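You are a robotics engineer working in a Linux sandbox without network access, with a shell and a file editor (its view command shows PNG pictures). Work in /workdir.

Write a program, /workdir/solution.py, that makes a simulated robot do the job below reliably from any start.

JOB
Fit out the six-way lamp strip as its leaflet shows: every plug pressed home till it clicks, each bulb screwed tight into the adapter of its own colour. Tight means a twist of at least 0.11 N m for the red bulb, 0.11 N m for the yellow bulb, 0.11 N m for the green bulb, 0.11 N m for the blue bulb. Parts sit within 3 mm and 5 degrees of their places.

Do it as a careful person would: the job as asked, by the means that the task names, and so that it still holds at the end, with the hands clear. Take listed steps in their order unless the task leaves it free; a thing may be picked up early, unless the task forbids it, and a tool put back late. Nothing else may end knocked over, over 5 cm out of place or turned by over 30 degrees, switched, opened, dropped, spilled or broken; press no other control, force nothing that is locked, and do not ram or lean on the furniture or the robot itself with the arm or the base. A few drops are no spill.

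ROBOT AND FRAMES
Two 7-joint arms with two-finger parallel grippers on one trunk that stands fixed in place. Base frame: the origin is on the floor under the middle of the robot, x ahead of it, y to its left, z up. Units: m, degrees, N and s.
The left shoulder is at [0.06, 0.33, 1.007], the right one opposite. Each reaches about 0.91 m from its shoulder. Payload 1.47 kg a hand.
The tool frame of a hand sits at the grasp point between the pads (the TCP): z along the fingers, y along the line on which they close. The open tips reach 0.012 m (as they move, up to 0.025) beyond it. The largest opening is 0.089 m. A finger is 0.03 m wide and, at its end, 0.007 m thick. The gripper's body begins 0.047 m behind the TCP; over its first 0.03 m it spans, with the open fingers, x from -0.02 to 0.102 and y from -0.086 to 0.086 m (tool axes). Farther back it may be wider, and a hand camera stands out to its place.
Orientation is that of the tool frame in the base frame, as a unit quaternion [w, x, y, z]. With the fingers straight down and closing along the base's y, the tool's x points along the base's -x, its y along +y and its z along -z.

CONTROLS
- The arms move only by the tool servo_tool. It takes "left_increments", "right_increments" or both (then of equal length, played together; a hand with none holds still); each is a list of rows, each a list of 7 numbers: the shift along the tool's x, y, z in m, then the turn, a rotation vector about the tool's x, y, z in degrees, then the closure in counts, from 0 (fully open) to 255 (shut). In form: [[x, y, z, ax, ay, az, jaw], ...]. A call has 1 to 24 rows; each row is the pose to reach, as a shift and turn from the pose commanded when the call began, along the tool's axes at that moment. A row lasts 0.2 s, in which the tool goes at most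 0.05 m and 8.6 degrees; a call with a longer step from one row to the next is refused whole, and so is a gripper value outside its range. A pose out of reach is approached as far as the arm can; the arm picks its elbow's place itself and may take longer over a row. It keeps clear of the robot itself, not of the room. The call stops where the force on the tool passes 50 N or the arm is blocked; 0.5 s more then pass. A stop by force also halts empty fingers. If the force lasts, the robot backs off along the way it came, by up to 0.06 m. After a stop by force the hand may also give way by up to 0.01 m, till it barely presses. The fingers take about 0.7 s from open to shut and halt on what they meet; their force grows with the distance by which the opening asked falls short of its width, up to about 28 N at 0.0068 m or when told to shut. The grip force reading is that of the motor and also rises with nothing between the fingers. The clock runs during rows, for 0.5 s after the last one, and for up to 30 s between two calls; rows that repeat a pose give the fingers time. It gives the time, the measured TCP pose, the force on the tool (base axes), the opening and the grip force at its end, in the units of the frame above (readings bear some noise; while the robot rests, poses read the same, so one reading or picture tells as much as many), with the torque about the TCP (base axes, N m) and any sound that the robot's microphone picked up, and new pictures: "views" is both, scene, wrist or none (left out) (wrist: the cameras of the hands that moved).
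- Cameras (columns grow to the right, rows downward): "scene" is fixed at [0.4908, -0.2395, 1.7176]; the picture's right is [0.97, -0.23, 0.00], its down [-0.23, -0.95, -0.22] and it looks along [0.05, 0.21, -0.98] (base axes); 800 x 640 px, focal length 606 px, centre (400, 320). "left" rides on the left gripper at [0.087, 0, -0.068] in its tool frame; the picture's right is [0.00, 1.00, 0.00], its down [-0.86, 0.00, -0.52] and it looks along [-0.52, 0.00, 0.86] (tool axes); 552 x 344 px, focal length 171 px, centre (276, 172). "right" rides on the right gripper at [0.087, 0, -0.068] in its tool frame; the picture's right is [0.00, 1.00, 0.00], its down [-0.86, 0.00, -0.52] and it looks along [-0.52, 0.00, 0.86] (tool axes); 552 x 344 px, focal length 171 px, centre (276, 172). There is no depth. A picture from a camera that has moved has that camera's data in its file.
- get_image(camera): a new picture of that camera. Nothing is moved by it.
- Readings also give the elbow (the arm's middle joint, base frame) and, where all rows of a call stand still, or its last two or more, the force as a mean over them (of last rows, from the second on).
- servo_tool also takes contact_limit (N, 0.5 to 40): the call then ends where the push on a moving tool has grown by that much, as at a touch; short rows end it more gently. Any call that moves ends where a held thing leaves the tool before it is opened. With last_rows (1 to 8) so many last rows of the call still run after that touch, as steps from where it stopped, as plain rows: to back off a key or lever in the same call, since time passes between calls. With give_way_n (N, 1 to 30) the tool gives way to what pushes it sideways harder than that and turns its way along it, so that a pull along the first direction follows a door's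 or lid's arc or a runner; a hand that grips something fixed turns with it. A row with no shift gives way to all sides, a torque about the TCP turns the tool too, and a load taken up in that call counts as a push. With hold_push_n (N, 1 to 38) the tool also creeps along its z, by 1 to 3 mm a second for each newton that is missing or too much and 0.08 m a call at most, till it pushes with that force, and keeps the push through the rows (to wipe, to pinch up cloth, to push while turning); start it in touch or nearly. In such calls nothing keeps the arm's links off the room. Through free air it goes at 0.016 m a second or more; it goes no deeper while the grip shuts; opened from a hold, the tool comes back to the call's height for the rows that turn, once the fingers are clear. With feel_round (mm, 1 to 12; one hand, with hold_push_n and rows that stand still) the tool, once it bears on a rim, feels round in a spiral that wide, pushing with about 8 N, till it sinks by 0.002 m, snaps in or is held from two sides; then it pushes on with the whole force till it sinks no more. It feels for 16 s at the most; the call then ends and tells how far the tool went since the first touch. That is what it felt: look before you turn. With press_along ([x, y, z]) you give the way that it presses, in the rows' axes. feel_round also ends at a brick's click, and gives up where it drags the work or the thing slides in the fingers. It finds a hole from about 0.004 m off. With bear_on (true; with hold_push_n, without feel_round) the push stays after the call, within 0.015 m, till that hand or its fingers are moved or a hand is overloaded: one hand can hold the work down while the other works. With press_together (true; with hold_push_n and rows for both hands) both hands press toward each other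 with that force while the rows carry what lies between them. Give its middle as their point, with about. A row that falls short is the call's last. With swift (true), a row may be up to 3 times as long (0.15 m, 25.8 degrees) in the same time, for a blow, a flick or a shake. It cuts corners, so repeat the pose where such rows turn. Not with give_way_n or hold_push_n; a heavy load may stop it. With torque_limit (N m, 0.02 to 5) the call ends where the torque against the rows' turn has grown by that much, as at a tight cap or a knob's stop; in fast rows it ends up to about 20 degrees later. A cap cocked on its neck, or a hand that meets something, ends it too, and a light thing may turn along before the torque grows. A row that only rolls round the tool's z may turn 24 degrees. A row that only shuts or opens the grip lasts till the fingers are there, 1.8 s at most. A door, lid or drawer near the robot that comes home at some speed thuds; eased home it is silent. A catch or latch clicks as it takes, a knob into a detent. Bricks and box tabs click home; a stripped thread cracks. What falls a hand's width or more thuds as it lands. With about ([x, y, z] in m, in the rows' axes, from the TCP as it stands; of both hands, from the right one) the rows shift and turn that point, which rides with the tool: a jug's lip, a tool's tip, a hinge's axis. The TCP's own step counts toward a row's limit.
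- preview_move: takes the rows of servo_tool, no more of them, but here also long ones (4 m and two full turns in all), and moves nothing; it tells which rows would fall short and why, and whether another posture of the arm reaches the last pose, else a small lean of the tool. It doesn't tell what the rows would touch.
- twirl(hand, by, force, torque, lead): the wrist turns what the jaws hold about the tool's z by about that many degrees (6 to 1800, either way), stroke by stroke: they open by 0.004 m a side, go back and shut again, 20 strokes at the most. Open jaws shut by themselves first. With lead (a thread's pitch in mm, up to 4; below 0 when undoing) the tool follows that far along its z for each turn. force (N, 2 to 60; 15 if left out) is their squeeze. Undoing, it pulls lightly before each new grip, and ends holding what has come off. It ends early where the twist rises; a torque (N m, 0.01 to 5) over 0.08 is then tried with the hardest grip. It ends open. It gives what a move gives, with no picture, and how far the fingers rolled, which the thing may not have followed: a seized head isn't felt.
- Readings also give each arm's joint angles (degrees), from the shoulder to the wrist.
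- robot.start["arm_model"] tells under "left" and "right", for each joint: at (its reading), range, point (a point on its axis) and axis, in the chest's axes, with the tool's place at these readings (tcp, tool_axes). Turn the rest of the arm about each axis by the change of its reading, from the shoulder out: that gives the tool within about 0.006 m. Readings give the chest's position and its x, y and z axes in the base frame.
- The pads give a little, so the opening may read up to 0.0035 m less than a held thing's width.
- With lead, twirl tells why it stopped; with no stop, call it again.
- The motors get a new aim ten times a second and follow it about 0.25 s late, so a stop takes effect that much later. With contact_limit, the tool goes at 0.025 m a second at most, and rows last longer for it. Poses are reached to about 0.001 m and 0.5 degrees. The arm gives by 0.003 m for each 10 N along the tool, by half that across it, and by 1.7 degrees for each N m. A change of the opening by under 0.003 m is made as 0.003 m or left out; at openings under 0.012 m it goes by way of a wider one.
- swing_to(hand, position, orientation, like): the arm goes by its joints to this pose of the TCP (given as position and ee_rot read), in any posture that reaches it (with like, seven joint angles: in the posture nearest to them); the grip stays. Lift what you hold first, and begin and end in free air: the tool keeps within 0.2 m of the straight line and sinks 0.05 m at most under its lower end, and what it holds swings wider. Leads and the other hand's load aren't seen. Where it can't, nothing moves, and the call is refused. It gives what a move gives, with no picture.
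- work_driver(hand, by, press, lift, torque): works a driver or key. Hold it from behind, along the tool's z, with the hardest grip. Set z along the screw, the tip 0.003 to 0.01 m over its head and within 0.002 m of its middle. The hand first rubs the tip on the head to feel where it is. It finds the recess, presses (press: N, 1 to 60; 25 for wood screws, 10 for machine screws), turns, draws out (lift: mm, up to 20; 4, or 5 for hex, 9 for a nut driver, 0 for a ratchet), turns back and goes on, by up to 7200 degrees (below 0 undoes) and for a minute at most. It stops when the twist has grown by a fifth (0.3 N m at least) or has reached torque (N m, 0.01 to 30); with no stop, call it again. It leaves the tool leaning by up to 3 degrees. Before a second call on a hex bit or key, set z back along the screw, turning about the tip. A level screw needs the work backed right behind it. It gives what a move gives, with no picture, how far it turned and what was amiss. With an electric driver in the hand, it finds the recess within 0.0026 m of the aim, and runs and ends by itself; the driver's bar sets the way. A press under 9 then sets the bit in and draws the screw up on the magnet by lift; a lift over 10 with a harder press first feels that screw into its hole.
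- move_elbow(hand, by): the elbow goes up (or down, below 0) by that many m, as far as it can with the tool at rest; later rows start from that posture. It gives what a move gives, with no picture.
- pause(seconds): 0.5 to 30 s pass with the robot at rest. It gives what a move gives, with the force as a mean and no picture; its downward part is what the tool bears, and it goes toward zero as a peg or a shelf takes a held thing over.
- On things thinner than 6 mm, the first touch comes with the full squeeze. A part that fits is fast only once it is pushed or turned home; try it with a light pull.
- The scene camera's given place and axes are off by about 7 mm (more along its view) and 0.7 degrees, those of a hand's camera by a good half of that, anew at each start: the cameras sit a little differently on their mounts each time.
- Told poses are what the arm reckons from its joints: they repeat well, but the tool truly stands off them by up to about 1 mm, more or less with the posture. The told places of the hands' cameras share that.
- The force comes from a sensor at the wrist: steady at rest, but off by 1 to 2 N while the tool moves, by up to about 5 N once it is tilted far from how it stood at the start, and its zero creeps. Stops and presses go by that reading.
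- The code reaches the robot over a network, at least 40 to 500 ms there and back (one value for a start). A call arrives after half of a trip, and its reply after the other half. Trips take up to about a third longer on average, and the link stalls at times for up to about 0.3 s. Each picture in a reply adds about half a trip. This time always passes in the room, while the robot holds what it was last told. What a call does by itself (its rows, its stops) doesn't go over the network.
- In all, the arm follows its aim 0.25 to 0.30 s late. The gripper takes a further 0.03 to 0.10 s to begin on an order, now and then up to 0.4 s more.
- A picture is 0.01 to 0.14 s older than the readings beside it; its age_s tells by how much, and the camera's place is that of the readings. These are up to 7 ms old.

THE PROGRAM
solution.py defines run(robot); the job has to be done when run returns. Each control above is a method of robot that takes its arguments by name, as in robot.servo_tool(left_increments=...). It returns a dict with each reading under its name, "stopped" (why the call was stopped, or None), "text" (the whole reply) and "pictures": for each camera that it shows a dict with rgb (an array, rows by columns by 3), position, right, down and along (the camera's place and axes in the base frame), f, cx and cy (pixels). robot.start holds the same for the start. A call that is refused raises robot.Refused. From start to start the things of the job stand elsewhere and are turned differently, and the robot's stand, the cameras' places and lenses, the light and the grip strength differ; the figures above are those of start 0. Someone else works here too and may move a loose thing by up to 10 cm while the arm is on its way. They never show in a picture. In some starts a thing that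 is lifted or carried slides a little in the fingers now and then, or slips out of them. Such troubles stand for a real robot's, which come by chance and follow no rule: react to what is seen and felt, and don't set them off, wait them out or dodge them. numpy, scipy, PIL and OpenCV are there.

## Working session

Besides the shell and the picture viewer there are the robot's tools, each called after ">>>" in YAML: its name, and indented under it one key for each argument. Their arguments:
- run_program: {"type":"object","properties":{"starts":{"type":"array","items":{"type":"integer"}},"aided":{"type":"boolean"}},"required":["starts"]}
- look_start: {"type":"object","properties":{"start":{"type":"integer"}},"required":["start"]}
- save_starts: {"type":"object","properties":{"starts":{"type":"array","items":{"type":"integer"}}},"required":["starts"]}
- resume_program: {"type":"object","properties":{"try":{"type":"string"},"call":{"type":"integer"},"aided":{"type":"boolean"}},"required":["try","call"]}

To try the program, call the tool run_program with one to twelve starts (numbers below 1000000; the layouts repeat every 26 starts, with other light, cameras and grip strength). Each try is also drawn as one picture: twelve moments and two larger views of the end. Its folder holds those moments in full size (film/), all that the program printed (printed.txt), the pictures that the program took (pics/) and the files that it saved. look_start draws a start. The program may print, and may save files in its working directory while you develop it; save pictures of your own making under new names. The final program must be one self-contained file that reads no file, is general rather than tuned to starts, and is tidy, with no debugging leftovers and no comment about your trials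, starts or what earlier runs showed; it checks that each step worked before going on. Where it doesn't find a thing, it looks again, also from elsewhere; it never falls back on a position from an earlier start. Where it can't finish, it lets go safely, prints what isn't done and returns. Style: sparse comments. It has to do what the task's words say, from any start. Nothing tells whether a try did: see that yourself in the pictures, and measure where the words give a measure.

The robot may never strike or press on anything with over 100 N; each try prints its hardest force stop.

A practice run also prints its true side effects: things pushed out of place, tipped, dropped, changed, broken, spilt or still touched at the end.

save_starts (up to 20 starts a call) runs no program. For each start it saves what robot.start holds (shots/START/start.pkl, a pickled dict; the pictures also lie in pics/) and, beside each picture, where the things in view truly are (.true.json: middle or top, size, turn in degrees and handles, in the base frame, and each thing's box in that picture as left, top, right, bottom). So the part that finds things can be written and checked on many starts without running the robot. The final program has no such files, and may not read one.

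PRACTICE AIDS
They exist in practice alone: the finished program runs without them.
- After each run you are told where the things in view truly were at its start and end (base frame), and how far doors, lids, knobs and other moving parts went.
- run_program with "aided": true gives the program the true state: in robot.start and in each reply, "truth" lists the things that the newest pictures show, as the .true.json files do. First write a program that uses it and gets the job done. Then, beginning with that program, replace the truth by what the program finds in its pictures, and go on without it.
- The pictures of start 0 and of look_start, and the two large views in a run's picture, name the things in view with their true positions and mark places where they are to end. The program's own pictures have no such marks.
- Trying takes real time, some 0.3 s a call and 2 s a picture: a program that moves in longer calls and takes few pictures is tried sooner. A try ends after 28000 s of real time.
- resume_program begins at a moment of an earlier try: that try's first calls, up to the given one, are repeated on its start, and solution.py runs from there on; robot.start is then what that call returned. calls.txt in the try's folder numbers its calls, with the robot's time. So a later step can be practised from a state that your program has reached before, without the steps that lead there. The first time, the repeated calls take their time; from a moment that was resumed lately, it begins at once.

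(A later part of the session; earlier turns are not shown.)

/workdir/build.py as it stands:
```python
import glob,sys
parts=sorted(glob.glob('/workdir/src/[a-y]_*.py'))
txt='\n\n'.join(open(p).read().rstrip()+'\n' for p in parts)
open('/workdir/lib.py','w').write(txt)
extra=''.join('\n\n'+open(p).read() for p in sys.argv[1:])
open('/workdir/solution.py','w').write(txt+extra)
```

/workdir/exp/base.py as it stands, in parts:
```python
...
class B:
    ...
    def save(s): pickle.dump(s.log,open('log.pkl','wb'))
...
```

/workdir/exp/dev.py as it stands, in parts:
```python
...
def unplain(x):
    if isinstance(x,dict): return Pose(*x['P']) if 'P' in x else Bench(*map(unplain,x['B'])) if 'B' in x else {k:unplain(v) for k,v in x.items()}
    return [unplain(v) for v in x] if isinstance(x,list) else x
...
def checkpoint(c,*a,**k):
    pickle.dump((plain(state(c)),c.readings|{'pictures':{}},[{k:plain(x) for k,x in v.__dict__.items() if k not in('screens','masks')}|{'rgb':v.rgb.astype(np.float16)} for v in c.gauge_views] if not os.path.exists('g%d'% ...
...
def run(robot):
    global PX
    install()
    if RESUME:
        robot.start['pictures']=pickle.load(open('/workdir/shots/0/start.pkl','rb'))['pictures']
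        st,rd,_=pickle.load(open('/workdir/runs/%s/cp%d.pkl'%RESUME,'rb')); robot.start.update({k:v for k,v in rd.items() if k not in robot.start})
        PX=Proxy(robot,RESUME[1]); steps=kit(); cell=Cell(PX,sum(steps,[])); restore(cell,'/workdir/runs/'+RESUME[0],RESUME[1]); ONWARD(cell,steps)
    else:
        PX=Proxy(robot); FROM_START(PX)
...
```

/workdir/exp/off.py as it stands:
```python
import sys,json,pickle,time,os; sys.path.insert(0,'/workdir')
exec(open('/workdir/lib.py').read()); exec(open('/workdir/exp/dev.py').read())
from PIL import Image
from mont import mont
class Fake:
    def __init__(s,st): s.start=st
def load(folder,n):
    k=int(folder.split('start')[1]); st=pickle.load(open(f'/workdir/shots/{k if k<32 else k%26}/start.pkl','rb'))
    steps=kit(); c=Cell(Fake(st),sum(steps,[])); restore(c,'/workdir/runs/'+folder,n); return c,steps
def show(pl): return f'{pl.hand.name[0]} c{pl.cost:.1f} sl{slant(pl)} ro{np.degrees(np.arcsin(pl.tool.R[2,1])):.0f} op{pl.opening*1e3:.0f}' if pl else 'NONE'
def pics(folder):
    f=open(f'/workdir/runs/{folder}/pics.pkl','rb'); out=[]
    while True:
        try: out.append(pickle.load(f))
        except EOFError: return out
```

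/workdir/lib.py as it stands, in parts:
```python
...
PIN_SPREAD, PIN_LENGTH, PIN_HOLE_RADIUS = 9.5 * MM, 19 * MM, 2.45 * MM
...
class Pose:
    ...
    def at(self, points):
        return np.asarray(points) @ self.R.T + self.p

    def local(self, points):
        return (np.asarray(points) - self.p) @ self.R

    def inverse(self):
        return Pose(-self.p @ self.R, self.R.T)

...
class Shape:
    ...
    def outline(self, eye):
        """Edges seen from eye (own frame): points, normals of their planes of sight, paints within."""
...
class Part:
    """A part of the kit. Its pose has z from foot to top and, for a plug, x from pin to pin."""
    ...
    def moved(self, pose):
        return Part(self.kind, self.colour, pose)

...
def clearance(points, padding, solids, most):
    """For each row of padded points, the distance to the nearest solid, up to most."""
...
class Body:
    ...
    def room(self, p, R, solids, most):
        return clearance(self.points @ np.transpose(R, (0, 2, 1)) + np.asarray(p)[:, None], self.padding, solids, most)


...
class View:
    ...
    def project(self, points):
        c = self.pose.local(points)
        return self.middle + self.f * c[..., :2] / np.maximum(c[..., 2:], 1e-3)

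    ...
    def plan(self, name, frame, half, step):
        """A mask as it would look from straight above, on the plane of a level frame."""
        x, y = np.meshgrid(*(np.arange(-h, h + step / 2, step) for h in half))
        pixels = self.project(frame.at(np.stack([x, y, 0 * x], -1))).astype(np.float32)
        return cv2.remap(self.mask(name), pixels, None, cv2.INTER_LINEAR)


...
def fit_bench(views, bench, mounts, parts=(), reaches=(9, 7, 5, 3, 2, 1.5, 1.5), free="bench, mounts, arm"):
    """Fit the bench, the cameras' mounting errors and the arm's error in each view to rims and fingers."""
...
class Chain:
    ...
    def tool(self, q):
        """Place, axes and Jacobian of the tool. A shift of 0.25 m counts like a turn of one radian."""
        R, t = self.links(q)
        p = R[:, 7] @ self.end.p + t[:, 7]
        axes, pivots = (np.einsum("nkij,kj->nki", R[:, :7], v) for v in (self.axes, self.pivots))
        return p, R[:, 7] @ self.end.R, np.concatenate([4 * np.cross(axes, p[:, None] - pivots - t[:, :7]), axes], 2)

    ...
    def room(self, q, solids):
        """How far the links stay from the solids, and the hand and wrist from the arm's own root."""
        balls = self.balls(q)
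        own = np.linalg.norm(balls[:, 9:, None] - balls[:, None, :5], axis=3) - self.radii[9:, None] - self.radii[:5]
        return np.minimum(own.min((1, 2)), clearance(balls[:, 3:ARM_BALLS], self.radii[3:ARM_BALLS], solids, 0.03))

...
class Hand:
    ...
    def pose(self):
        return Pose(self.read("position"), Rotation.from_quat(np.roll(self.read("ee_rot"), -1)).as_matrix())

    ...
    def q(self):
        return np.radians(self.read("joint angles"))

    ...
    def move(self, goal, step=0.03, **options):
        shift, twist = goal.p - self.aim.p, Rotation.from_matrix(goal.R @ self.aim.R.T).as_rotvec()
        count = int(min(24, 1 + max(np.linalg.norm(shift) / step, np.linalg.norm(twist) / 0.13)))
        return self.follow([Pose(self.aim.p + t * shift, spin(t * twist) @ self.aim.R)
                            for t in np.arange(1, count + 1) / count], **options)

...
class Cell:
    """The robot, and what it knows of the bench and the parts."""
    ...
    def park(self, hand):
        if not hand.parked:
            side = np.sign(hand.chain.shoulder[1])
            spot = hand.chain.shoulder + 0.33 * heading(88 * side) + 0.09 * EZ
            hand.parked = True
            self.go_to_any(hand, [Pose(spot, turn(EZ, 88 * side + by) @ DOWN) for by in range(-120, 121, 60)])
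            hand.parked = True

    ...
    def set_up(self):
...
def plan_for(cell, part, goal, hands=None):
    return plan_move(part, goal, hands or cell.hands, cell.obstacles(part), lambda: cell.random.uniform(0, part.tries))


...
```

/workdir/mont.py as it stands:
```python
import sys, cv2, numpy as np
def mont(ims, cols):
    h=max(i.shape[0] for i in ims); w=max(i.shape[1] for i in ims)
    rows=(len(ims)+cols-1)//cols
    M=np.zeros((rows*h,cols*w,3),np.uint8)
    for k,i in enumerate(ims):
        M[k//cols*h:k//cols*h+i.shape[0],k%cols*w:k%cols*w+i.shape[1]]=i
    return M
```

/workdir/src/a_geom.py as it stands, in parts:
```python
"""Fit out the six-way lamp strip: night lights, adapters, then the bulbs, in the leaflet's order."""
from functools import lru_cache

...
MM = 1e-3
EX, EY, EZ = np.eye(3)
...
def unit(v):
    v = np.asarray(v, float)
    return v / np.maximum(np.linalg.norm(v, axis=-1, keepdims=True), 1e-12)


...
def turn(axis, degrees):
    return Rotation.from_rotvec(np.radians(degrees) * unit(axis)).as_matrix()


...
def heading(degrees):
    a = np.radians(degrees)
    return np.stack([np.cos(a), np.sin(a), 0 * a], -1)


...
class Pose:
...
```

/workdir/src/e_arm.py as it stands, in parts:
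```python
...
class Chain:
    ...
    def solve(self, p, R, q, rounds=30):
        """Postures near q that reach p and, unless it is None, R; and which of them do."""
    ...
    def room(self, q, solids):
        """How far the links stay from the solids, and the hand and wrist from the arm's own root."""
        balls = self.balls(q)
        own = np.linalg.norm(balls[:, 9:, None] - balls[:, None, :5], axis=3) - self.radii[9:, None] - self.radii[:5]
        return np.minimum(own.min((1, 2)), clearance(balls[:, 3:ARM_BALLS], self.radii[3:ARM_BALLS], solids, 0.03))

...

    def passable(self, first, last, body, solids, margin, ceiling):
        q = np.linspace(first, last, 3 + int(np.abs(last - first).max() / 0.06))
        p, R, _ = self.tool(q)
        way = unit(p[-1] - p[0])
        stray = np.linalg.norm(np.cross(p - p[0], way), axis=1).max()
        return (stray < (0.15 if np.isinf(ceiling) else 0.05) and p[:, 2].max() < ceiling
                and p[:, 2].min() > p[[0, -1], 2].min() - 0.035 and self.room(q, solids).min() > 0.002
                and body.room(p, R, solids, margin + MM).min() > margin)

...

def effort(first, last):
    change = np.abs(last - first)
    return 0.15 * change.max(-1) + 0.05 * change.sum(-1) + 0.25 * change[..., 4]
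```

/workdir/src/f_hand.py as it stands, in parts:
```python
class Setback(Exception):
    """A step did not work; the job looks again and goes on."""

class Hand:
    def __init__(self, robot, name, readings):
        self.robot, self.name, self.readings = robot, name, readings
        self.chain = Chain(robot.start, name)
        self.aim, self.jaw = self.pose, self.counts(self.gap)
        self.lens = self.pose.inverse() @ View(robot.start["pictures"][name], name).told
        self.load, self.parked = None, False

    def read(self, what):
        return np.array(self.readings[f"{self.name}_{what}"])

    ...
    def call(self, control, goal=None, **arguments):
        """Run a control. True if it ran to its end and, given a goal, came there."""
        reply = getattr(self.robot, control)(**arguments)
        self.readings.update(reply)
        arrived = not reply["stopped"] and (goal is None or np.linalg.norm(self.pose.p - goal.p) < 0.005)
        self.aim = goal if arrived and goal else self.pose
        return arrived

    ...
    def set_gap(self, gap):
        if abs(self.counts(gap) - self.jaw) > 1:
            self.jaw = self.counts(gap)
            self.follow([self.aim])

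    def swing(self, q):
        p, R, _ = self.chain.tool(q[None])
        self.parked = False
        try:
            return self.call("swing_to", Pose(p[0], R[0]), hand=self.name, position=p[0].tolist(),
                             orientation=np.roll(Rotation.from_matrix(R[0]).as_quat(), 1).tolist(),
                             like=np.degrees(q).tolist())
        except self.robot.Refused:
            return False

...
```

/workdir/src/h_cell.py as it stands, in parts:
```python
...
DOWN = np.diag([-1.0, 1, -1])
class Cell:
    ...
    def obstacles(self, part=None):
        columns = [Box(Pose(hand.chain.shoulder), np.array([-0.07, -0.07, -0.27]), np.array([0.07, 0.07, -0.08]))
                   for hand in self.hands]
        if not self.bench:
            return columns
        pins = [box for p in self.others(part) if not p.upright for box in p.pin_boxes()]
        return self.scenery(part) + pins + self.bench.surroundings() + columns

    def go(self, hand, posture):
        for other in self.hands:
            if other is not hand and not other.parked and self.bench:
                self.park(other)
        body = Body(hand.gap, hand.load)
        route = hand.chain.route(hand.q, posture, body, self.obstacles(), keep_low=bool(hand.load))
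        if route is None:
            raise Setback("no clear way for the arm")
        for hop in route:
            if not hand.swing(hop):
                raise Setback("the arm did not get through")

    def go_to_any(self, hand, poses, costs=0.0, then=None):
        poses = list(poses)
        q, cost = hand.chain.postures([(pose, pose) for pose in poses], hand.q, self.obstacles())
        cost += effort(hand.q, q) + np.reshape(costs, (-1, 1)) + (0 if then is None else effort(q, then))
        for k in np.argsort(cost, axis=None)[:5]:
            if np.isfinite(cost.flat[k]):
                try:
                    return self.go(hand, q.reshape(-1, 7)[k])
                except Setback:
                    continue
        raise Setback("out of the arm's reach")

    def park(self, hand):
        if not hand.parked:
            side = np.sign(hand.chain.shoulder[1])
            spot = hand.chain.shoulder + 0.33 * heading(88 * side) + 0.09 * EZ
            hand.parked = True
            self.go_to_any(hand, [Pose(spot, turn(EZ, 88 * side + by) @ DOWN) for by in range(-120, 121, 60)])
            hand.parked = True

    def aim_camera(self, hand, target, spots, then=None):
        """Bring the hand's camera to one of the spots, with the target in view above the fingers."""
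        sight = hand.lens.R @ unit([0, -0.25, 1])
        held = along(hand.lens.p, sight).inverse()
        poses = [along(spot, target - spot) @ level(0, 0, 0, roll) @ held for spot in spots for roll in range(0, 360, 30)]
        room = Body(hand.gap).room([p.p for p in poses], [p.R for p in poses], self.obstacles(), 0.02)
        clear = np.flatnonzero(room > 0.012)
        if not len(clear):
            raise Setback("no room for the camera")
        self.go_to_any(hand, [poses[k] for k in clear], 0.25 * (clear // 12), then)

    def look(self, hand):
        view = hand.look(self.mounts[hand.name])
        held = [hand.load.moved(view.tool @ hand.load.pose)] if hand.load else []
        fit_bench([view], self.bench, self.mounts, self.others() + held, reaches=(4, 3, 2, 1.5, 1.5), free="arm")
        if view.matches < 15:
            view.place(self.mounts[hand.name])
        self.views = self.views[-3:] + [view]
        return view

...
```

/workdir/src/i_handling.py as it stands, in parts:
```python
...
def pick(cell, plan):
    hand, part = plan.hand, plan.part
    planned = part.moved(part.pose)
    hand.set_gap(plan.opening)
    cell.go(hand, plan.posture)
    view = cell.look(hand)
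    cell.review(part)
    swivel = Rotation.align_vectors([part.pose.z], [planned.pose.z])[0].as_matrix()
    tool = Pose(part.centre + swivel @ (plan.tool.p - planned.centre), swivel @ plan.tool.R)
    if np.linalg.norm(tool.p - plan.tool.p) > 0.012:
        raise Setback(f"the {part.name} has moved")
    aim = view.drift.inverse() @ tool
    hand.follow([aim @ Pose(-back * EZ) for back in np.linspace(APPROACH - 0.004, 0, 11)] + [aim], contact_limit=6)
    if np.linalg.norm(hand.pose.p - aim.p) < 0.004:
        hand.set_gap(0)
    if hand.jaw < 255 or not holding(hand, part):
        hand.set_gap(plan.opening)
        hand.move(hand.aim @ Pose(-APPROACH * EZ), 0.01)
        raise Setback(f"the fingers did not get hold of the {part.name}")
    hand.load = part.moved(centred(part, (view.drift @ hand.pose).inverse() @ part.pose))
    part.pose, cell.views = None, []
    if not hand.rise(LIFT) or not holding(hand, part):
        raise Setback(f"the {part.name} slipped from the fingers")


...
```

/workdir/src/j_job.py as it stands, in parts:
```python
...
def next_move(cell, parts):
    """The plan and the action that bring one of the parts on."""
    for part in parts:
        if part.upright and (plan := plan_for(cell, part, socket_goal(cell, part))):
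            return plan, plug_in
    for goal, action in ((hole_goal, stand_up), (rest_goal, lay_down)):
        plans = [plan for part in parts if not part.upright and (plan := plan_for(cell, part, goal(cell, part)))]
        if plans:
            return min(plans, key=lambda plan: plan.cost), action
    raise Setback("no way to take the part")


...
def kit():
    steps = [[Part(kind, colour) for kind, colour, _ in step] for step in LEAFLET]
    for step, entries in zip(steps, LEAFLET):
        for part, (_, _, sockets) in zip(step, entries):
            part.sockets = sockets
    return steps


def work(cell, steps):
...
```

```bash
cd /workdir; cat > exp/t12.py <<'E'
from off import *
c,steps=load('014_start0',76)
h=c.hands[1]; print(np.degrees(h.q),h.pose.p*1e3,h.pose.z)
def sw(self,q):
    p,R,_=self.chain.tool(q[None]); print(np.degrees(q),p*1e3,R[0][:,2]); 
    qq=np.linspace(self.q,q,12); pp=self.chain.tool(qq)[0]; print('  z',pp[:,2]*1e3,'room',self.chain.room(qq,[])*1e3); return False
Hand.swing=sw; h.parked=False
try: c.park(h)
except Setback as e: print(e)
E
PYTHONPATH=$PYTHONPATH:exp python3 exp/t12.py
```

```text
[ 86.7  50.1 -35.3 150.6  40.2 -65.7  30.3] [483.8 -90.2 847.9] [ 1.   0.1 -0.3]
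[ 72.  -58.3 -15.5 175.3  66.8 -51.1 -21.3] [[ 393.4 -216.5 1101.7]] [ 0.9  0.3 -0.2]
  z [ 847.6  876.9  905.3  932.7  958.9  984.  1007.6 1029.9 1050.5 1069.4 1086.5 1101.7] room [30.  30.  30.  30.  30.  30.  30.  30.  30.  30.  23.4 11.8]
[ 72.3 -58.4 -15.8 175.3  66.7 -51.3 -21. ] [[ 393.4 -216.5 1101.9]] [ 0.9  0.3 -0.2]
  z [ 847.6  877.1  905.7  933.3  959.7  984.8 1008.5 1030.6 1051.2 1070.  1086.9 1101.9] room [30.  30.  30.  30.  30.  30.  30.  30.  30.  30.  23.4 11.8]
[ 71.3 -58.2 -14.9 175.3  67.  -50.5 -21.8] [[ 393.2 -216.5 1101.4]] [ 0.9  0.3 -0.2]
  z [ 847.6  876.4  904.4  931.4  957.4  982.3 1006.  1028.3 1049.1 1068.3 1085.8 1101.4] room [30.  30.  30.  30.  30.  30.  30.  30.  30.  30.  23.4 11.8]
[ 73.2 -58.7 -16.6 175.3  66.3 -52.  -20.3] [[ 393.6 -216.6 1102.5]] [ 0.9  0.3 -0.2]
  z [ 847.6  877.8  907.   935.   961.7  986.9 1010.7 1032.7 1053.  1071.5 1088.  1102.5] room [30.  30.  30.  30.  30.  30.  30.  30.  30.  30.  23.4 11.8]
[ 72.9 -58.6 -16.3 175.3  66.4 -51.8 -47.2] [[ 393.6 -216.6 1102.3]] [ 0.9  0.3 -0.2]
  z [ 847.6  877.6  906.6  934.5  961.1  986.3 1010.1 1032.2 1052.5 1071.1 1087.7 1102.3] room [30.  30.  30.  30.  30.  30.  30.  30.  30.  30.  23.4 11.8]
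out of the arm's reach
```

View /workdir/runs/014_start0/film.png

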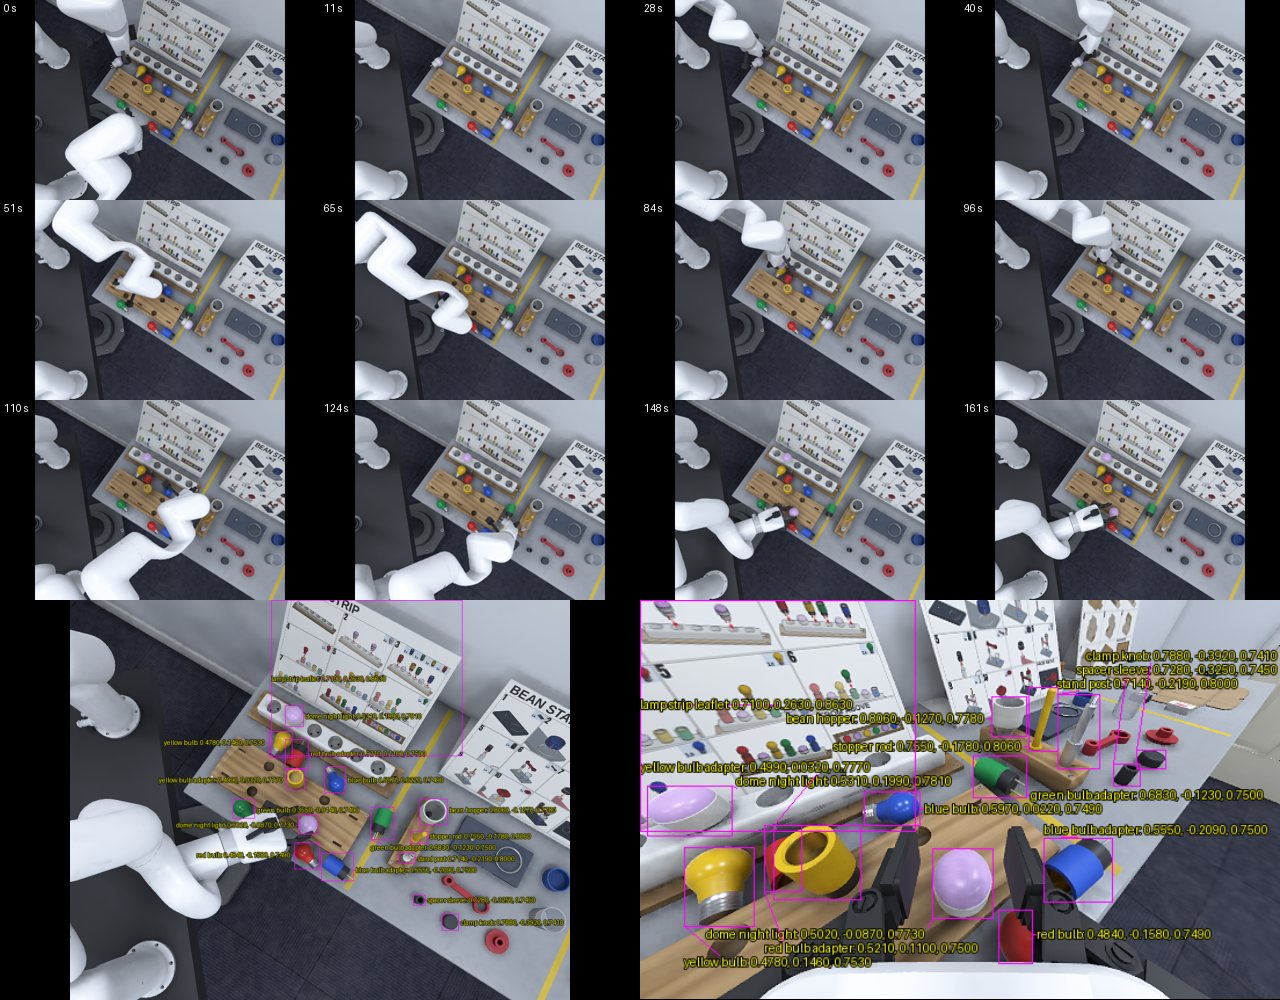

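```bash
cd /workdir; python3 - <<'E'
p='src/e_arm.py'; s=open(p).read()
s=s.replace("return np.minimum(own.min((1, 2)), clearance(","return np.minimum(own.min((1, 2)) - 0.018, clearance(")
old=s[s.index("    def passable("):s.index("def effort(")]
new='''    def passable(self, first, last, body, solids, margin, ceiling, stride):
        q = np.linspace(first, last, 3 + int(np.abs(last - first).max() / 0.06))
        p, R, _ = self.tool(q)
        stray = np.linalg.norm(np.cross(p - p[0], unit(p[-1] - p[0])), axis=1).max()
        return (np.abs(last - first).max() < stride and stray < (0.15 if np.isinf(ceiling) else 0.05)
                and p[:, 2].max() < ceiling and p[:, 2].min() > p[[0, -1], 2].min() - 0.035
                and self.room(q, solids).min() > min(0.004, self.room(q[:1], solids)[0] - 0.002)
                and body.room(p, R, solids, 0.02).min() > margin)

    def route(self, first, last, body, solids, keep_low, stride=np.inf, least_rise=0.0):
        """Postures to swing through from first to last, as few and as low as can be, or None."""
        p, R, _ = self.tool(np.array([first, last]))
        room = body.room(p, R, solids, 0.02).min()
        margin = min(0.012, room - 0.3 * abs(room) - 0.1 * MM)
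        count = 3 + int(max(np.abs(last - first).max() / 0.45, np.linalg.norm(p[1] - p[0]) / 0.1))
        out = (p - self.shoulder) * [1, 1, 0]
        bow = np.linspace(*np.linalg.norm(out, axis=1), count)[:, None] * heading(np.linspace(*map(bearing, out), count))
        for rise in least_rise + np.array([0, 0.03, 0.06, 0.1, 0.16, 0.24, 0.32]):
            line = self.shoulder + bow
            line[:, 2] = np.maximum(np.linspace(*p[:, 2], count), p[:, 2].min() + rise)
            ends = self.solve(line[[0, -1]], R, np.array([first, last]), 12)[0]
            path = np.vstack([first, self.solve(line, None, np.linspace(*ends, count), 12)[0], last])
            ceiling, hops = line[:, 2].max() + 0.04 if keep_low else np.inf, [0]
            while hops[-1] is not None and hops[-1] < len(path) - 1:
                hops.append(next((k for k in range(len(path) - 1, hops[-1], -1) if self.passable(
                    path[hops[-1]], path[k], body, solids, margin, ceiling, stride)), None))
            if hops[-1] is not None:
                return path[hops[1:]]
        return None


'''
s=s.replace(old,new); open(p,'w').write(s)
p='src/f_hand.py'; s=open(p).read()
old=s[s.index("        try:\n            return self.call(\"swing_to\""):s.index("    def look(")]
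new='''        if not self.call("swing_to", Pose(p[0], R[0]), hand=self.name, position=p[0].tolist(),
                         orientation=np.roll(Rotation.from_matrix(R[0]).as_quat(), 1).tolist(),
                         like=np.degrees(q).tolist()):
            raise Setback("the arm was held up")

'''
s=s.replace(old,new); open(p,'w').write(s)
p='src/h_cell.py'; s=open(p).read()
old=s[s.index("        route = hand.chain.route("):s.index("    def go_to_any(")]
new='''        for stride, rise in ((np.inf, 0), (1.0, 0), (0.7, 0.08)):
            route = hand.chain.route(hand.q, posture, body, self.obstacles(), bool(hand.load), stride, rise)
            if route is None:
                break
            with suppress(self.robot.Refused):
                for hop in route:
                    hand.swing(hop)
                return
        raise NoWay("no clear way for the arm")

'''
s=s.replace(old,new)
s=s.replace('''                try:
                    return self.go(hand, q.reshape(-1, 7)[k])
                except Setback:
                    continue
        raise Setback("out of the arm's reach")''','''                with suppress(NoWay):
                    return self.go(hand, q.reshape(-1, 7)[k])
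        raise NoWay("out of the arm's reach")''')
s=s.replace('''            hand.parked = True
            self.go_to_any(hand, [Pose(spot, turn(EZ, 88 * side + by) @ DOWN) for by in range(-120, 121, 60)])
''','''            self.go_to_any(hand, [Pose(spot, turn(EZ, 88 * side + by) @ DOWN) for by in range(-120, 121, 60)])
''')
s=s.replace('''    def go(self, hand, posture):
        for other in self.hands:
            if other is not hand and not other.parked and self.bench:
                self.park(other)
''','''    def take_turn(self, hand):
        """Only one arm is over the bench at a time."""
        for other in self.hands:
            if other is not hand:
                self.park(other)

    def go(self, hand, posture):
''')
s=s.replace('''        self.go_to_any(hand, [poses[k] for k in clear]''','''        self.take_turn(hand)
        self.go_to_any(hand, [poses[k] for k in clear]''')
open(p,'w').write(s)
p='src/f_hand.py'; s=open(p).read()
s=s.replace('''class Hand:''','''class NoWay(Setback):
    pass


class Hand:''',1); open(p,'w').write(s)
p='src/a_geom.py'; s=open(p).read()
s=s.replace("from functools import","from contextlib import suppress\nfrom functools import"); open(p,'w').write(s)
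p='src/i_handling.py'; s=open(p).read()
s=s.replace('''    hand.set_gap(plan.opening)
    cell.go(hand, plan.posture)''','''    cell.take_turn(hand)
    hand.set_gap(plan.opening)
    cell.go(hand, plan.posture)'''); open(p,'w').write(s)
E
python3 build.py; sed -i 's/return False$/self.readings[self.name+"_joint angles"]=np.degrees(q)/' exp/t12.py; PYTHONPATH=$PYTHONPATH:exp python3 exp/t12.py
```

```text
[ 86.7  50.1 -35.3 150.6  40.2 -65.7  30.3] [483.8 -90.2 847.9] [ 1.   0.1 -0.3]Traceback (most recent call last):
  File "/workdir/exp/t12.py", line 8, in <module>
    try: c.park(h)
         ~~~~~~^^^
  File "<string>", line 1121, in park
  File "<string>", line 1114, in go_to_any
  File "<string>", line 1101, in go
AttributeError: 'Fake' object has no attribute 'Refused'
```

```bash
cd /workdir; sed -i 's/^class Fake:/class Fake:\n    Refused=KeyError/' exp/off.py; PYTHONPATH=$PYTHONPATH:exp python3 exp/t12.py
```

```text
[ 86.7  50.1 -35.3 150.6  40.2 -65.7  30.3] [483.8 -90.2 847.9] [ 1.   0.1 -0.3]
[-13.4 -34.2 -30.8 151.8  14.2  35.1  49.7] [[ 384.4 -563.6  986.1]] [ 0.6  0.  -0.8]
  z [847.6 839.8 834.4 833.1 837.  846.5 861.6 881.7 905.7 932.2 959.5 986.1] room [30. 30. 30. 30. 30. 30. 30. 30. 30. 30. 30. 30.]
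[-74.2 -28.9 -10.1 122.2  -4.9  86.4  65.3] [[  71.5 -659.8 1096.9]] [-0. -0. -1.]
  z [ 986.1  995.9 1005.4 1014.7 1024.1 1033.4 1043.  1052.8 1063.1 1073.8 1085.  1096.9] room [30. 30. 30. 30. 30. 30. 30. 30. 30. 30. 30. 30.]
```

```bash
cd /workdir; python3 - <<'E'
p='src/j_job.py'; s=open(p).read()
old=s[s.index("    for goal, action in ((hole_goal"):s.index('    raise Setback("no way to take')]
new='''    moves = [(plan.cost + detour, plan, action) for part in parts if not part.upright
             for goal, action, detour in ((hole_goal, stand_up, 0), (rest_goal, lay_down, 2.5))
             if (plan := plan_for(cell, part, goal(cell, part)))]
    if moves:
        return min(moves, key=lambda move: move[0])[1:]
'''
s=s.replace(old,new); open(p,'w').write(s)
E
cat > exp/e9.py <<'E'
class Halt(BaseException): pass
def recover(cell): checkpoint(cell); raise Halt()
def ONWARD(cell,steps):
    try: work(cell,steps[:2]); checkpoint(cell)
    except Halt: pass
def FROM_START(r):
    steps=kit(); cell=Cell(r,sum(steps,[])); cell.set_up(); ONWARD(cell,steps)
E
cat > lg.sh <<'E'
#!/bin/bash
# terse log: plans, setbacks, odd calls
for d in "$@"; do echo "## $d"; grep -E "plan |SETBACK|REFUSED|MISSING|heard|NOTE" $d/log.txt | sed -E 's/\[[^]]*\] g/g/; s/ T \[[^]]*\]//; s/cost /c/; s/slant /sl/; s/roll /ro/; s/open /op/' | cut -c1-150 | awk '{k=$3 $4 $5 $6 $7; if(k!=l||$3!="plan")print; l=k}'; done
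E
chmod +x lg.sh; python3 build.py exp/dev.py exp/e9.py
```

```text
(no output)
```

>>> run_program:
  starts: [0,1,3,5]
  aided: true

```text
start 0: the program ran to its end; ended at 110 s after 45 calls; force stops 0; side effects: none; picture: runs/015_start0/film.png
truly, at the start (base frame, m): dome night light middle [0.647, -0.169, 0.753], turned 40.0 degrees; dome night light middle [0.364, 0.224, 0.753], turned -158.0 degrees; red bulb adapter middle [0.521, 0.11, 0.75], turned 142.0 degrees; yellow bulb adapter middle [0.499, 0.032, 0.777], turned -45.0 degrees; green bulb adapter middle [0.682, -0.123, 0.75], turned -34.0 degrees; blue bulb adapter middle [0.555, -0.209, 0.75], turned -49.0 degrees; red bulb middle [0.484, -0.158, 0.749], turned -105.0 degrees; yellow bulb middle [0.478, 0.146, 0.753], turned -142.0 degrees; green bulb middle [0.355, -0.014, 0.749], turned -14.0 degrees; blue bulb middle [0.597, 0.022, 0.749], turned 145.0 degrees; lamp strip leaflet middle [0.71, 0.263, 0.863], turned -45.0 degrees; stand post middle [0.714, -0.219, 0.8], turned -45.0 degrees; stopper rod middle [0.755, -0.178, 0.806], turned -45.0 degrees
truly, at the end (base frame, m): dome night light middle [0.647, -0.169, 0.753], turned 40.0 degrees; dome night light middle [0.531, 0.199, 0.781], turned -180.0 degrees; red bulb adapter middle [0.521, 0.11, 0.75], turned 142.0 degrees; yellow bulb adapter middle [0.499, 0.032, 0.777], turned -45.0 degrees; green bulb adapter middle [0.682, -0.123, 0.75], turned -34.0 degrees; blue bulb adapter middle [0.555, -0.209, 0.75], turned -49.0 degrees; red bulb middle [0.484, -0.158, 0.749], turned -105.0 degrees; yellow bulb middle [0.478, 0.146, 0.753], turned -142.0 degrees; green bulb middle [0.355, -0.014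, 0.749], turned -14.0 degrees; blue bulb middle [0.597, 0.022, 0.749], turned 145.0 degrees; lamp strip leaflet middle [0.71, 0.263, 0.863], turned -45.0 degrees; bean hopper middle [0.806, -0.127, 0.778], turned -45.0 degrees; stopper rod middle [0.755, -0.178, 0.806], turned -45.0 degrees
out of the arm's reach

start 1: the program ran to its end; ended at 191 s after 111 calls; force stops 0; side effects: none; picture: runs/015_start1/film.png
truly, at the start (base frame, m): dome night light middle [0.485, -0.191, 0.753], turned -155.0 degrees; dome night light middle [0.28, -0.469, 0.753], turned -46.0 degrees; red bulb adapter middle [0.345, -0.158, 0.777], turned -90.0 degrees; yellow bulb adapter middle [0.277, -0.171, 0.75], turned 85.0 degrees; green bulb adapter middle [0.482, -0.455, 0.751], turned -173.0 degrees; blue bulb adapter middle [0.328, -0.569, 0.75], turned -167.0 degrees; red bulb middle [0.292, -0.387, 0.749], turned 129.0 degrees; yellow bulb middle [0.491, -0.339, 0.749], turned 51.0 degrees; green bulb middle [0.261, -0.309, 0.749], turned -152.0 degrees; blue bulb middle [0.425, -0.576, 0.749], turned -52.0 degrees; spacer sleeve middle [0.335, -0.745, 0.745], turned -90.0 degrees; stand post middle [0.4, -0.66, 0.8], turned -90.0 degrees; clamp knob middle [0.33, -0.835, 0.741], turned -90.0 degrees; stopper rod middle [0.458, -0.66, 0.806], turned -90.0 degrees; swing arm middle [0.41, -0.838, 0.741], turned -96.0 degrees; hopper cover middle [0.35, -0.955, 0.742], turned -90.0 degrees
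truly, at the end (base frame, m): dome night light middle [0.564, -0.425, 0.783], turned -45.0 degrees; dome night light middle [0.566, -0.234, 0.781], turned 135.0 degrees; red bulb adapter middle [0.558, -0.164, 0.798], turned -79.0 degrees; yellow bulb adapter middle [0.277, -0.171, 0.75], turned 85.0 degrees; green bulb adapter middle [0.482, -0.455, 0.751], turned -173.0 degrees; blue bulb adapter middle [0.328, -0.569, 0.75], turned -167.0 degrees; red bulb middle [0.292, -0.387, 0.749], turned 129.0 degrees; yellow bulb middle [0.491, -0.339, 0.749], turned 51.0 degrees; green bulb middle [0.261, -0.309, 0.749], turned -152.0 degrees; blue bulb middle [0.425, -0.576, 0.749], turned -52.0 degrees; lamp strip leaflet middle [0.722, -0.309, 0.863], turned -89.0 degrees
the arm was held up

start 3: the program ran to its end; ended at 156 s after 74 calls; force stops 0; side effects: none; picture: runs/015_start3/film.png
truly, at the start (base frame, m): dome night light middle [0.761, -0.198, 0.753], turned 78.0 degrees; dome night light middle [0.443, 0.081, 0.753], turned -135.0 degrees; red bulb adapter middle [0.337, -0.008, 0.75], turned 55.0 degrees; yellow bulb adapter middle [0.569, -0.11, 0.777], turned -45.0 degrees; green bulb adapter middle [0.646, -0.087, 0.75], turned -42.0 degrees; blue bulb adapter middle [0.411, -0.152, 0.75], turned -62.0 degrees; red bulb middle [0.696, -0.353, 0.749], turned 172.0 degrees; yellow bulb middle [0.572, -0.01, 0.749], turned -114.0 degrees; green bulb middle [0.452, -0.105, 0.772], turned -45.0 degrees; blue bulb middle [0.588, -0.331, 0.749], turned -96.0 degrees; stand post middle [0.785, -0.361, 0.8], turned -45.0 degrees; stopper rod middle [0.826, -0.32, 0.806], turned -45.0 degrees; lamp strip leaflet middle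 [0.824, 0.071, 0.863], turned -49.0 degrees; spacer sleeve middle [0.799, -0.467, 0.745], turned -45.0 degrees
truly, at the end (base frame, m): dome night light middle [0.574, -0.228, 0.773], turned 166.0 degrees; dome night light middle [0.601, 0.057, 0.781], turned -180.0 degrees; red bulb adapter middle [0.337, -0.008, 0.75], turned 55.0 degrees; yellow bulb adapter middle [0.569, -0.11, 0.777], turned -45.0 degrees; green bulb adapter middle [0.646, -0.087, 0.75], turned -42.0 degrees; blue bulb adapter middle [0.411, -0.152, 0.75], turned -62.0 degrees; red bulb middle [0.696, -0.353, 0.749], turned 172.0 degrees; yellow bulb middle [0.572, -0.01, 0.749], turned -114.0 degrees; green bulb middle [0.452, -0.105, 0.772], turned -45.0 degrees; blue bulb middle [0.588, -0.331, 0.749], turned -96.0 degrees; stand post middle [0.785, -0.361, 0.8], turned -45.0 degrees; stopper rod middle [0.826, -0.32, 0.806], turned -45.0 degrees; bean hopper middle [0.877, -0.269, 0.778], turned -45.0 degrees; spacer sleeve middle [0.799, -0.467, 0.745], turned -45.0 degrees; lamp strip leaflet middle [0.824, 0.071, 0.863], turned -49.0 degrees; clamp knob middle [0.859, -0.534, 0.741], turned -45.0 degrees
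the night light is not where it was

start 5: the program ran to its end; ended at 285 s after 157 calls; force stops 0; side effects: none; picture: runs/015_start5/film.png
truly, at the start (base frame, m): dome night light middle [0.732, -0.177, 0.753], turned 66.0 degrees; dome night light middle [0.466, -0.215, 0.753], turned 71.0 degrees; red bulb adapter middle [0.379, -0.147, 0.75], turned -59.0 degrees; yellow bulb adapter middle [0.631, -0.088, 0.75], turned -100.0 degrees; green bulb adapter middle [0.592, -0.031, 0.75], turned 132.0 degrees; blue bulb adapter middle [0.737, -0.327, 0.75], turned 11.0 degrees; red bulb middle [0.537, 0.03, 0.749], turned -44.0 degrees; yellow bulb middle [0.568, -0.301, 0.749], turned 147.0 degrees; green bulb middle [0.46, 0.089, 0.749], turned -71.0 degrees; blue bulb middle [0.658, -0.385, 0.749], turned -134.0 degrees; stand post middle [0.785, -0.361, 0.8], turned -45.0 degrees; stopper rod middle [0.826, -0.32, 0.806], turned -45.0 degrees; lamp strip leaflet middle [0.82, 0.051, 0.863], turned -44.0 degrees
truly, at the end (base frame, m): dome night light middle [0.738, -0.078, 0.781], turned 180.0 degrees; dome night light middle [0.602, 0.057, 0.781], turned 180.0 degrees; red bulb adapter middle [0.554, 0.103, 0.786], turned 180.0 degrees; yellow bulb adapter middle [0.631, -0.088, 0.75], turned -100.0 degrees; green bulb adapter middle [0.592, -0.031, 0.75], turned 132.0 degrees; blue bulb adapter middle [0.593, -0.131, 0.775], turned -85.0 degrees; red bulb middle [0.537, 0.03, 0.749], turned -44.0 degrees; yellow bulb middle [0.568, -0.301, 0.749], turned 147.0 degrees; green bulb middle [0.46, 0.089, 0.749], turned -71.0 degrees; blue bulb middle [0.658, -0.385, 0.749], turned -134.0 degrees; stand post middle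 [0.785, -0.361, 0.8], turned -45.0 degrees; stopper rod middle [0.826, -0.32, 0.806], turned -45.0 degrees; bean hopper middle [0.877, -0.269, 0.778], turned -45.0 degrees; lamp strip leaflet middle [0.82, 0.051, 0.863], turned -44.0 degrees; spacer sleeve middle [0.799, -0.467, 0.745], turned -45.0 degrees; swing arm middle [0.917, -0.48, 0.741], turned -51.0 degrees
the blue adapter is not where it was
```

```bash
cd /workdir; ./lg.sh runs/015*
```

```text
## runs/015_start0
7 13 SETBACK no clear way for the arm
7 13 SETBACK no clear way for the arm
7 13 SETBACK no clear way for the arm
12 24 plan stand_up night light left c2.96 sl74 ro20 op55 4.5s
29 76 plan plug_in night light left c1.02 sl0 ro0 op59 1.1s
     43 106.0 l servo 8 ('hold_push_n', 26) g 45.9 F [-6.8, 2.6, 25.4]  heard: snap
45 110 plan stand_up night light right c5.90 sl74 ro-30 op52 2.6s
45 110 SETBACK no clear way for the arm
45 110 SETBACK no clear way for the arm
45 110 SETBACK no clear way for the arm
45 110 SETBACK no clear way for the arm
45 110 SETBACK no clear way for the arm
45 110 SETBACK out of the arm's reach
## runs/015_start1
10 13 plan stand_up night light right c5.41 sl58 ro-20 op59 2.2s
27 51 plan plug_in night light right c0.86 sl0 ro0 op59 0.6s
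     47 86.3 r servo 8 ('hold_push_n', 34) g 46.4 F [-3.0, 0.1, 32.4]  heard: snap
49 89 plan lay_down night light right c2.83 sl-102 ro-20 op52 1.1s
66 114 plan stand_up night light right c1.26 sl66 ro0 op59 1.5s
83 144 plan plug_in night light right c0.71 sl0 ro0 op59 0.5s
     101 174.7 r servo 8 ('hold_push_n', 26) g 46.8 F [-6.5, -0.4, 24.9]  heard: snap
103 178 plan plug_in red adapter right c0.64 sl0 ro-1 op53 0.6s
111 191 SETBACK the arm was held up
## runs/015_start3
11 20 plan stand_up night light right c1.38 sl66 ro0 op59 3.8s
29 72 plan plug_in night light right c0.86 sl0 ro0 op59 1.0s
     44 100.5 r servo 8 ('hold_push_n', 26) g 46.3 F [-4.1, -3.1, 22.2]  heard: snap
46 104 plan stand_up night light right c2.52 sl66 ro0 op52 2.2s
70 148 plan plug_in night light right c1.18 sl12 ro0 op59 1.6s
74 156 SETBACK the night light is not where it was
## runs/015_start5
11 16 plan stand_up night light right c1.07 sl58 ro0 op59 3.9s
22 44 REFUSED swing_to it found no way there; nothing moved
30 56 plan plug_in night light right c1.06 sl0 ro0 op59 1.2s
     45 81.2 r servo 8 ('hold_push_n', 26) g 46.4 F [-4.5, -2.5, 22.8]  heard: snap
47 84 plan stand_up night light right c2.62 sl66 ro10 op52 2.3s
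69 118 plan plug_in night light right c1.19 sl12 ro0 op59 1.6s
     84 143.5 r servo 8 ('hold_push_n', 26) g 46.7 F [-6.2, -1.6, 23.9]  heard: snap
86 147 plan stand_up red adapter right c0.96 sl58 ro0 op53 7.9s
103 185 plan plug_in red adapter right c0.79 sl0 ro0 op53 1.3s
     123 225.0 r servo 8 ('hold_push_n', 34) g 40.8 F [-1.6, -2.3, 30.5]  heard: snap
125 228 plan stand_up blue adapter right c1.65 sl66 ro0 op53 6.8s
151 273 plan plug_in blue adapter right c1.63 sl24 ro0 op53 3.0s
156 285 SETBACK the blue adapter is not where it was
```

```bash
cd /workdir; sed -n '/^38 /,/^49 /p' runs/015_start1/log.txt | cut -c1-210; tail -12 runs/015_start1/log.txt | cut -c1-250; echo; tail -7 runs/015_start3/log.txt | cut -c1-200; tail -6 runs/015_start5/log.txt | cut -c1-200
cat > exp/pv.py <<'E'
# usage: pv.py folder:n[,n..] ...  -> tmp/a.png with believed outlines
from off import *
ims=[]
for a in sys.argv[1:]:
    f,ns=a.split(':'); ns=[int(x) for x in ns.split(',')]
    st=pickle.load(open('/workdir/shots/0/start.pkl','rb')); lens=Hand(Fake(st),'left',st).lens
    for r in pics(f):
        if r['n'] in ns:
            S=unplain(r['state']); v=View(r['pic'],r['cam'],S['mounts'][r['cam']],lens.inverse() if r['cam']!='scene' else None,r['gap'])
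            parts=[p.moved(x[0]) for p,x in zip(sum(kit(),[]),S['parts']) if x[0]]
            if v.tool:
                fit_bench([v],S['bench'],S['mounts'],parts,reaches=(4,3,2,1.5,1.5),free='arm')
                L=S['hands'][r['cam']=='right'][2]
                if L: parts.append(Part(L[0],L[1],v.drift@v.tool@L[2]))
            im=np.array(r['pic']['rgb']).copy(); k=1.4 if v.tool else 1; im=cv2.resize(im,None,fx=k,fy=k,interpolation=cv2.INTER_CUBIC)
            for p in parts:
                pts=p.pose.at(p.shape.outline(p.pose.local(v.pose.p))[0])
                if p.shape.pins: pts=np.vstack([pts,p.pose.at([[s*PIN_SPREAD,0,-h] for s in(-1,1) for h in(.004,.011,.018)])])
                for q in (v.project(pts)+.5)*k-.5:
                    if np.abs(q).max()<3000: cv2.circle(im,tuple(np.rint(q).astype(int).tolist()),0,(255,0,255),-1)
            cv2.putText(im,f'{f} {r["n"]}',(5,15),0,.5,(255,255,0)); ims.append(im)
Image.fromarray(mont(ims,min(2,len(ims)))).save('/workdir/tmp/a.png')
E
PYTHONPATH=$PYTHONPATH:exp python3 exp/pv.py 015_start3:74 015_start5:156
```

```text
38 67  look 145 drift [-0.6 -0.8  0.5]
38 67  load [-0.4 -0.  11.3] [  1.3   0.  -57.3] night light [ 565.6 -426.   819.7] tilt 0 ERR [ 0.6 -0.   0.7] tilt 1 yaw -44.0 pins -45/-0
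     39 68.4 r servo 3 [ 566.2 -424.5  826.3] g 46.4 F [0.1, 0.1, -0.2] T [-0.01, 0.02, 0.0] 
     40 70.0 r servo 10 ('contact_limit', 3) [ 566.  -424.7  823.8] g 46.4 F [0.2, -0.3, 0.1] T [0.06, 0.01, 0.0]  stopped in row 5 (right hand): the force on the tool changed by as much as was asked; the comma
40 70  lower -> 20.5
     41 74.2 r servo 18 ('hold_push_n', 5) ('torque_limit', 0.06) [ 567.1 -424.9  823.5] g 46.4 F [-0.3, -0.9, 4.5] T [-0.01, 0.09, 0.01] 
     42 75.0 r servo 1 [ 566.3 -424.2  823.3] g 46.4 F [0.2, -0.4, 1.9] T [-0.03, 0.0, -0.01] 
     43 77.0 r servo 7 [ 566.4 -425.7  823.6] g 46.4 F [-0.5, 0.0, 2.6] T [-0.02, -0.02, 0.0] 
     44 78.2 r servo 10 ('contact_limit', 3) [ 566.3 -425.7  823.6] g 46.4 F [0.0, -0.1, 0.4] T [-0.01, -0.03, 0.0]  stopped in row 3 (right hand): the force on the tool changed by as much as was asked; the com
44 78  lower -> 20.3
     45 81.9 r servo 24 ('hold_push_n', 5) ('torque_limit', 0.06) [ 566.2 -425.5  820.1] g 46.4 F [-0.2, 0.4, 0.9] T [0.0, -0.04, 0.08]  stopped in row 16 (right hand): the torque grew by the amount asked; the 
     46 84.1 r servo 8 ('hold_push_n', 26) [ 567.  -425.8  809.7] g 46.4 F [-0.2, 0.3, 19.7] T [0.03, 0.02, 0.37] 
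     47 86.3 r servo 8 ('hold_push_n', 34) [ 566.2 -425.6  802.2] g 46.4 F [-3.0, 0.1, 32.4] T [-0.06, -0.11, 0.31]  heard: snap
     48 87.8 r servo 1 [ 566.7 -425.8  801.7] g 53.8 F [0.1, -0.1, 0.2] T [0.01, 0.02, 0.0] 
     49 89.1 r servo 3 [ 558.6 -423.8  831.4] g 53.8 F [0.3, -0.2, 0.9] T [0.03, 0.03, 0.0] 
49 89 == checkpoint
     104 179.8 r servo 1 [ 563.5 -234.9  840.6] g 54.2 F [0.1, 0.3, 0.0] T [-0.04, 0.02, -0.01] 
     105 181.6 r swing 0 [ 346.  -157.4  859.3] g 54.2 F [-0.3, 0.0, -0.1] T [0.0, -0.04, 0.0] [ 24 -16   6 153   4  44 -32]
106 182  look 82 drift [-0.5 -0.5 -0.1]
106 182  review red adapter [ 344.9 -157.6  775.4] tilt 1 ERR [-0.1  0.4 -1.6] tilt 0 yaw -90.0 pins -90/0
     107 184.8 r servo 12 ('contact_limit', 6) [ 345.6 -156.9  809.3] g 54.2 F [-0.3, -0.2, 0.0] T [0.03, -0.05, 0.0] 
     108 186.3 r servo 1 [ 345.6 -156.9  809.3] g 40.6 F [-0.1, 0.0, 0.5] T [-0.02, -0.01, 0.0] 
     109 188.1 r servo 3 [ 345.5 -156.7  849.7] g 39.8 F [0.0, -0.1, -0.8] T [0.01, 0.01, 0.0] 
110 188  look 46 drift [-0.2 -0.4 -0. ]
110 188  load [-0.1  0.  13.4] [  0.1  -0.  -57.3] red adapter [ 345.6 -156.6  815.7] tilt 1 ERR [ 0.6  1.4 21.7] tilt 1 yaw -88.0 pins -90/0
     111 190.7 r swing 0 [ 565.7 -169.3  858.1] g 0.0 F [0.1, 0.3, 0.2] T [-0.04, 0.02, 0.0] [ 16  19   1 112   0  50 -87] stopped (right hand): the held thing left the tool; the commanded pose is now the measured one
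111 191 SETBACK the arm was held up
111 191 == checkpoint

70 148 plan plug_in night light right cost 1.19 slant 12 roll 0 open 59 1.6s
     71 151.9 r servo 1 [ 562.2 -224.7  842.6] g 59.5 F [-0.8, -0.5, 0.3] T [0.06, -0.01, 0.1] 
     72 153.8 r swing 0 [ 561.3 -227.   873.1] g 59.3 F [-0.5, -0.8, 1.0] T [0.09, 0.04, 0.08] [ 57  10 -36 149  28 -18  19]
     73 155.8 r swing 0 [ 561.  -228.5  852.2] g 59.3 F [0.0, 0.0, 0.3] T [0.0, 0.02, 0.0] [ 21  10  -9 129  -2  29  14]
74 156  look 67 drift [0.  0.7 0.6]
74 156 SETBACK the night light is not where it was
74 156 == checkpoint
     153 281.9 r swing 0 [ 611.1 -179.2  867.6] g 53.7 F [0.2, 0.1, -0.2] T [-0.05, -0.03, -0.02] [ 40  22 -16 138  29 -29 -16]
     154 283.4 r swing 0 [ 611.4 -186.4  865.9] g 53.7 F [-0.2, 0.0, 0.1] T [-0.02, -0.04, -0.02] [ 25  14  -8 128  31  10 -45]
     155 284.6 r swing 0 [ 610.9 -189.1  865.1] g 53.7 F [0.2, 0.2, 0.3] T [-0.04, 0.01, 0.0] [ 17  16  -4 122  33  26 -60]
156 285  look 164 drift [-0.1 -0.1 -0.2]
156 285 SETBACK the blue adapter is not where it was
156 285 == checkpoint
```

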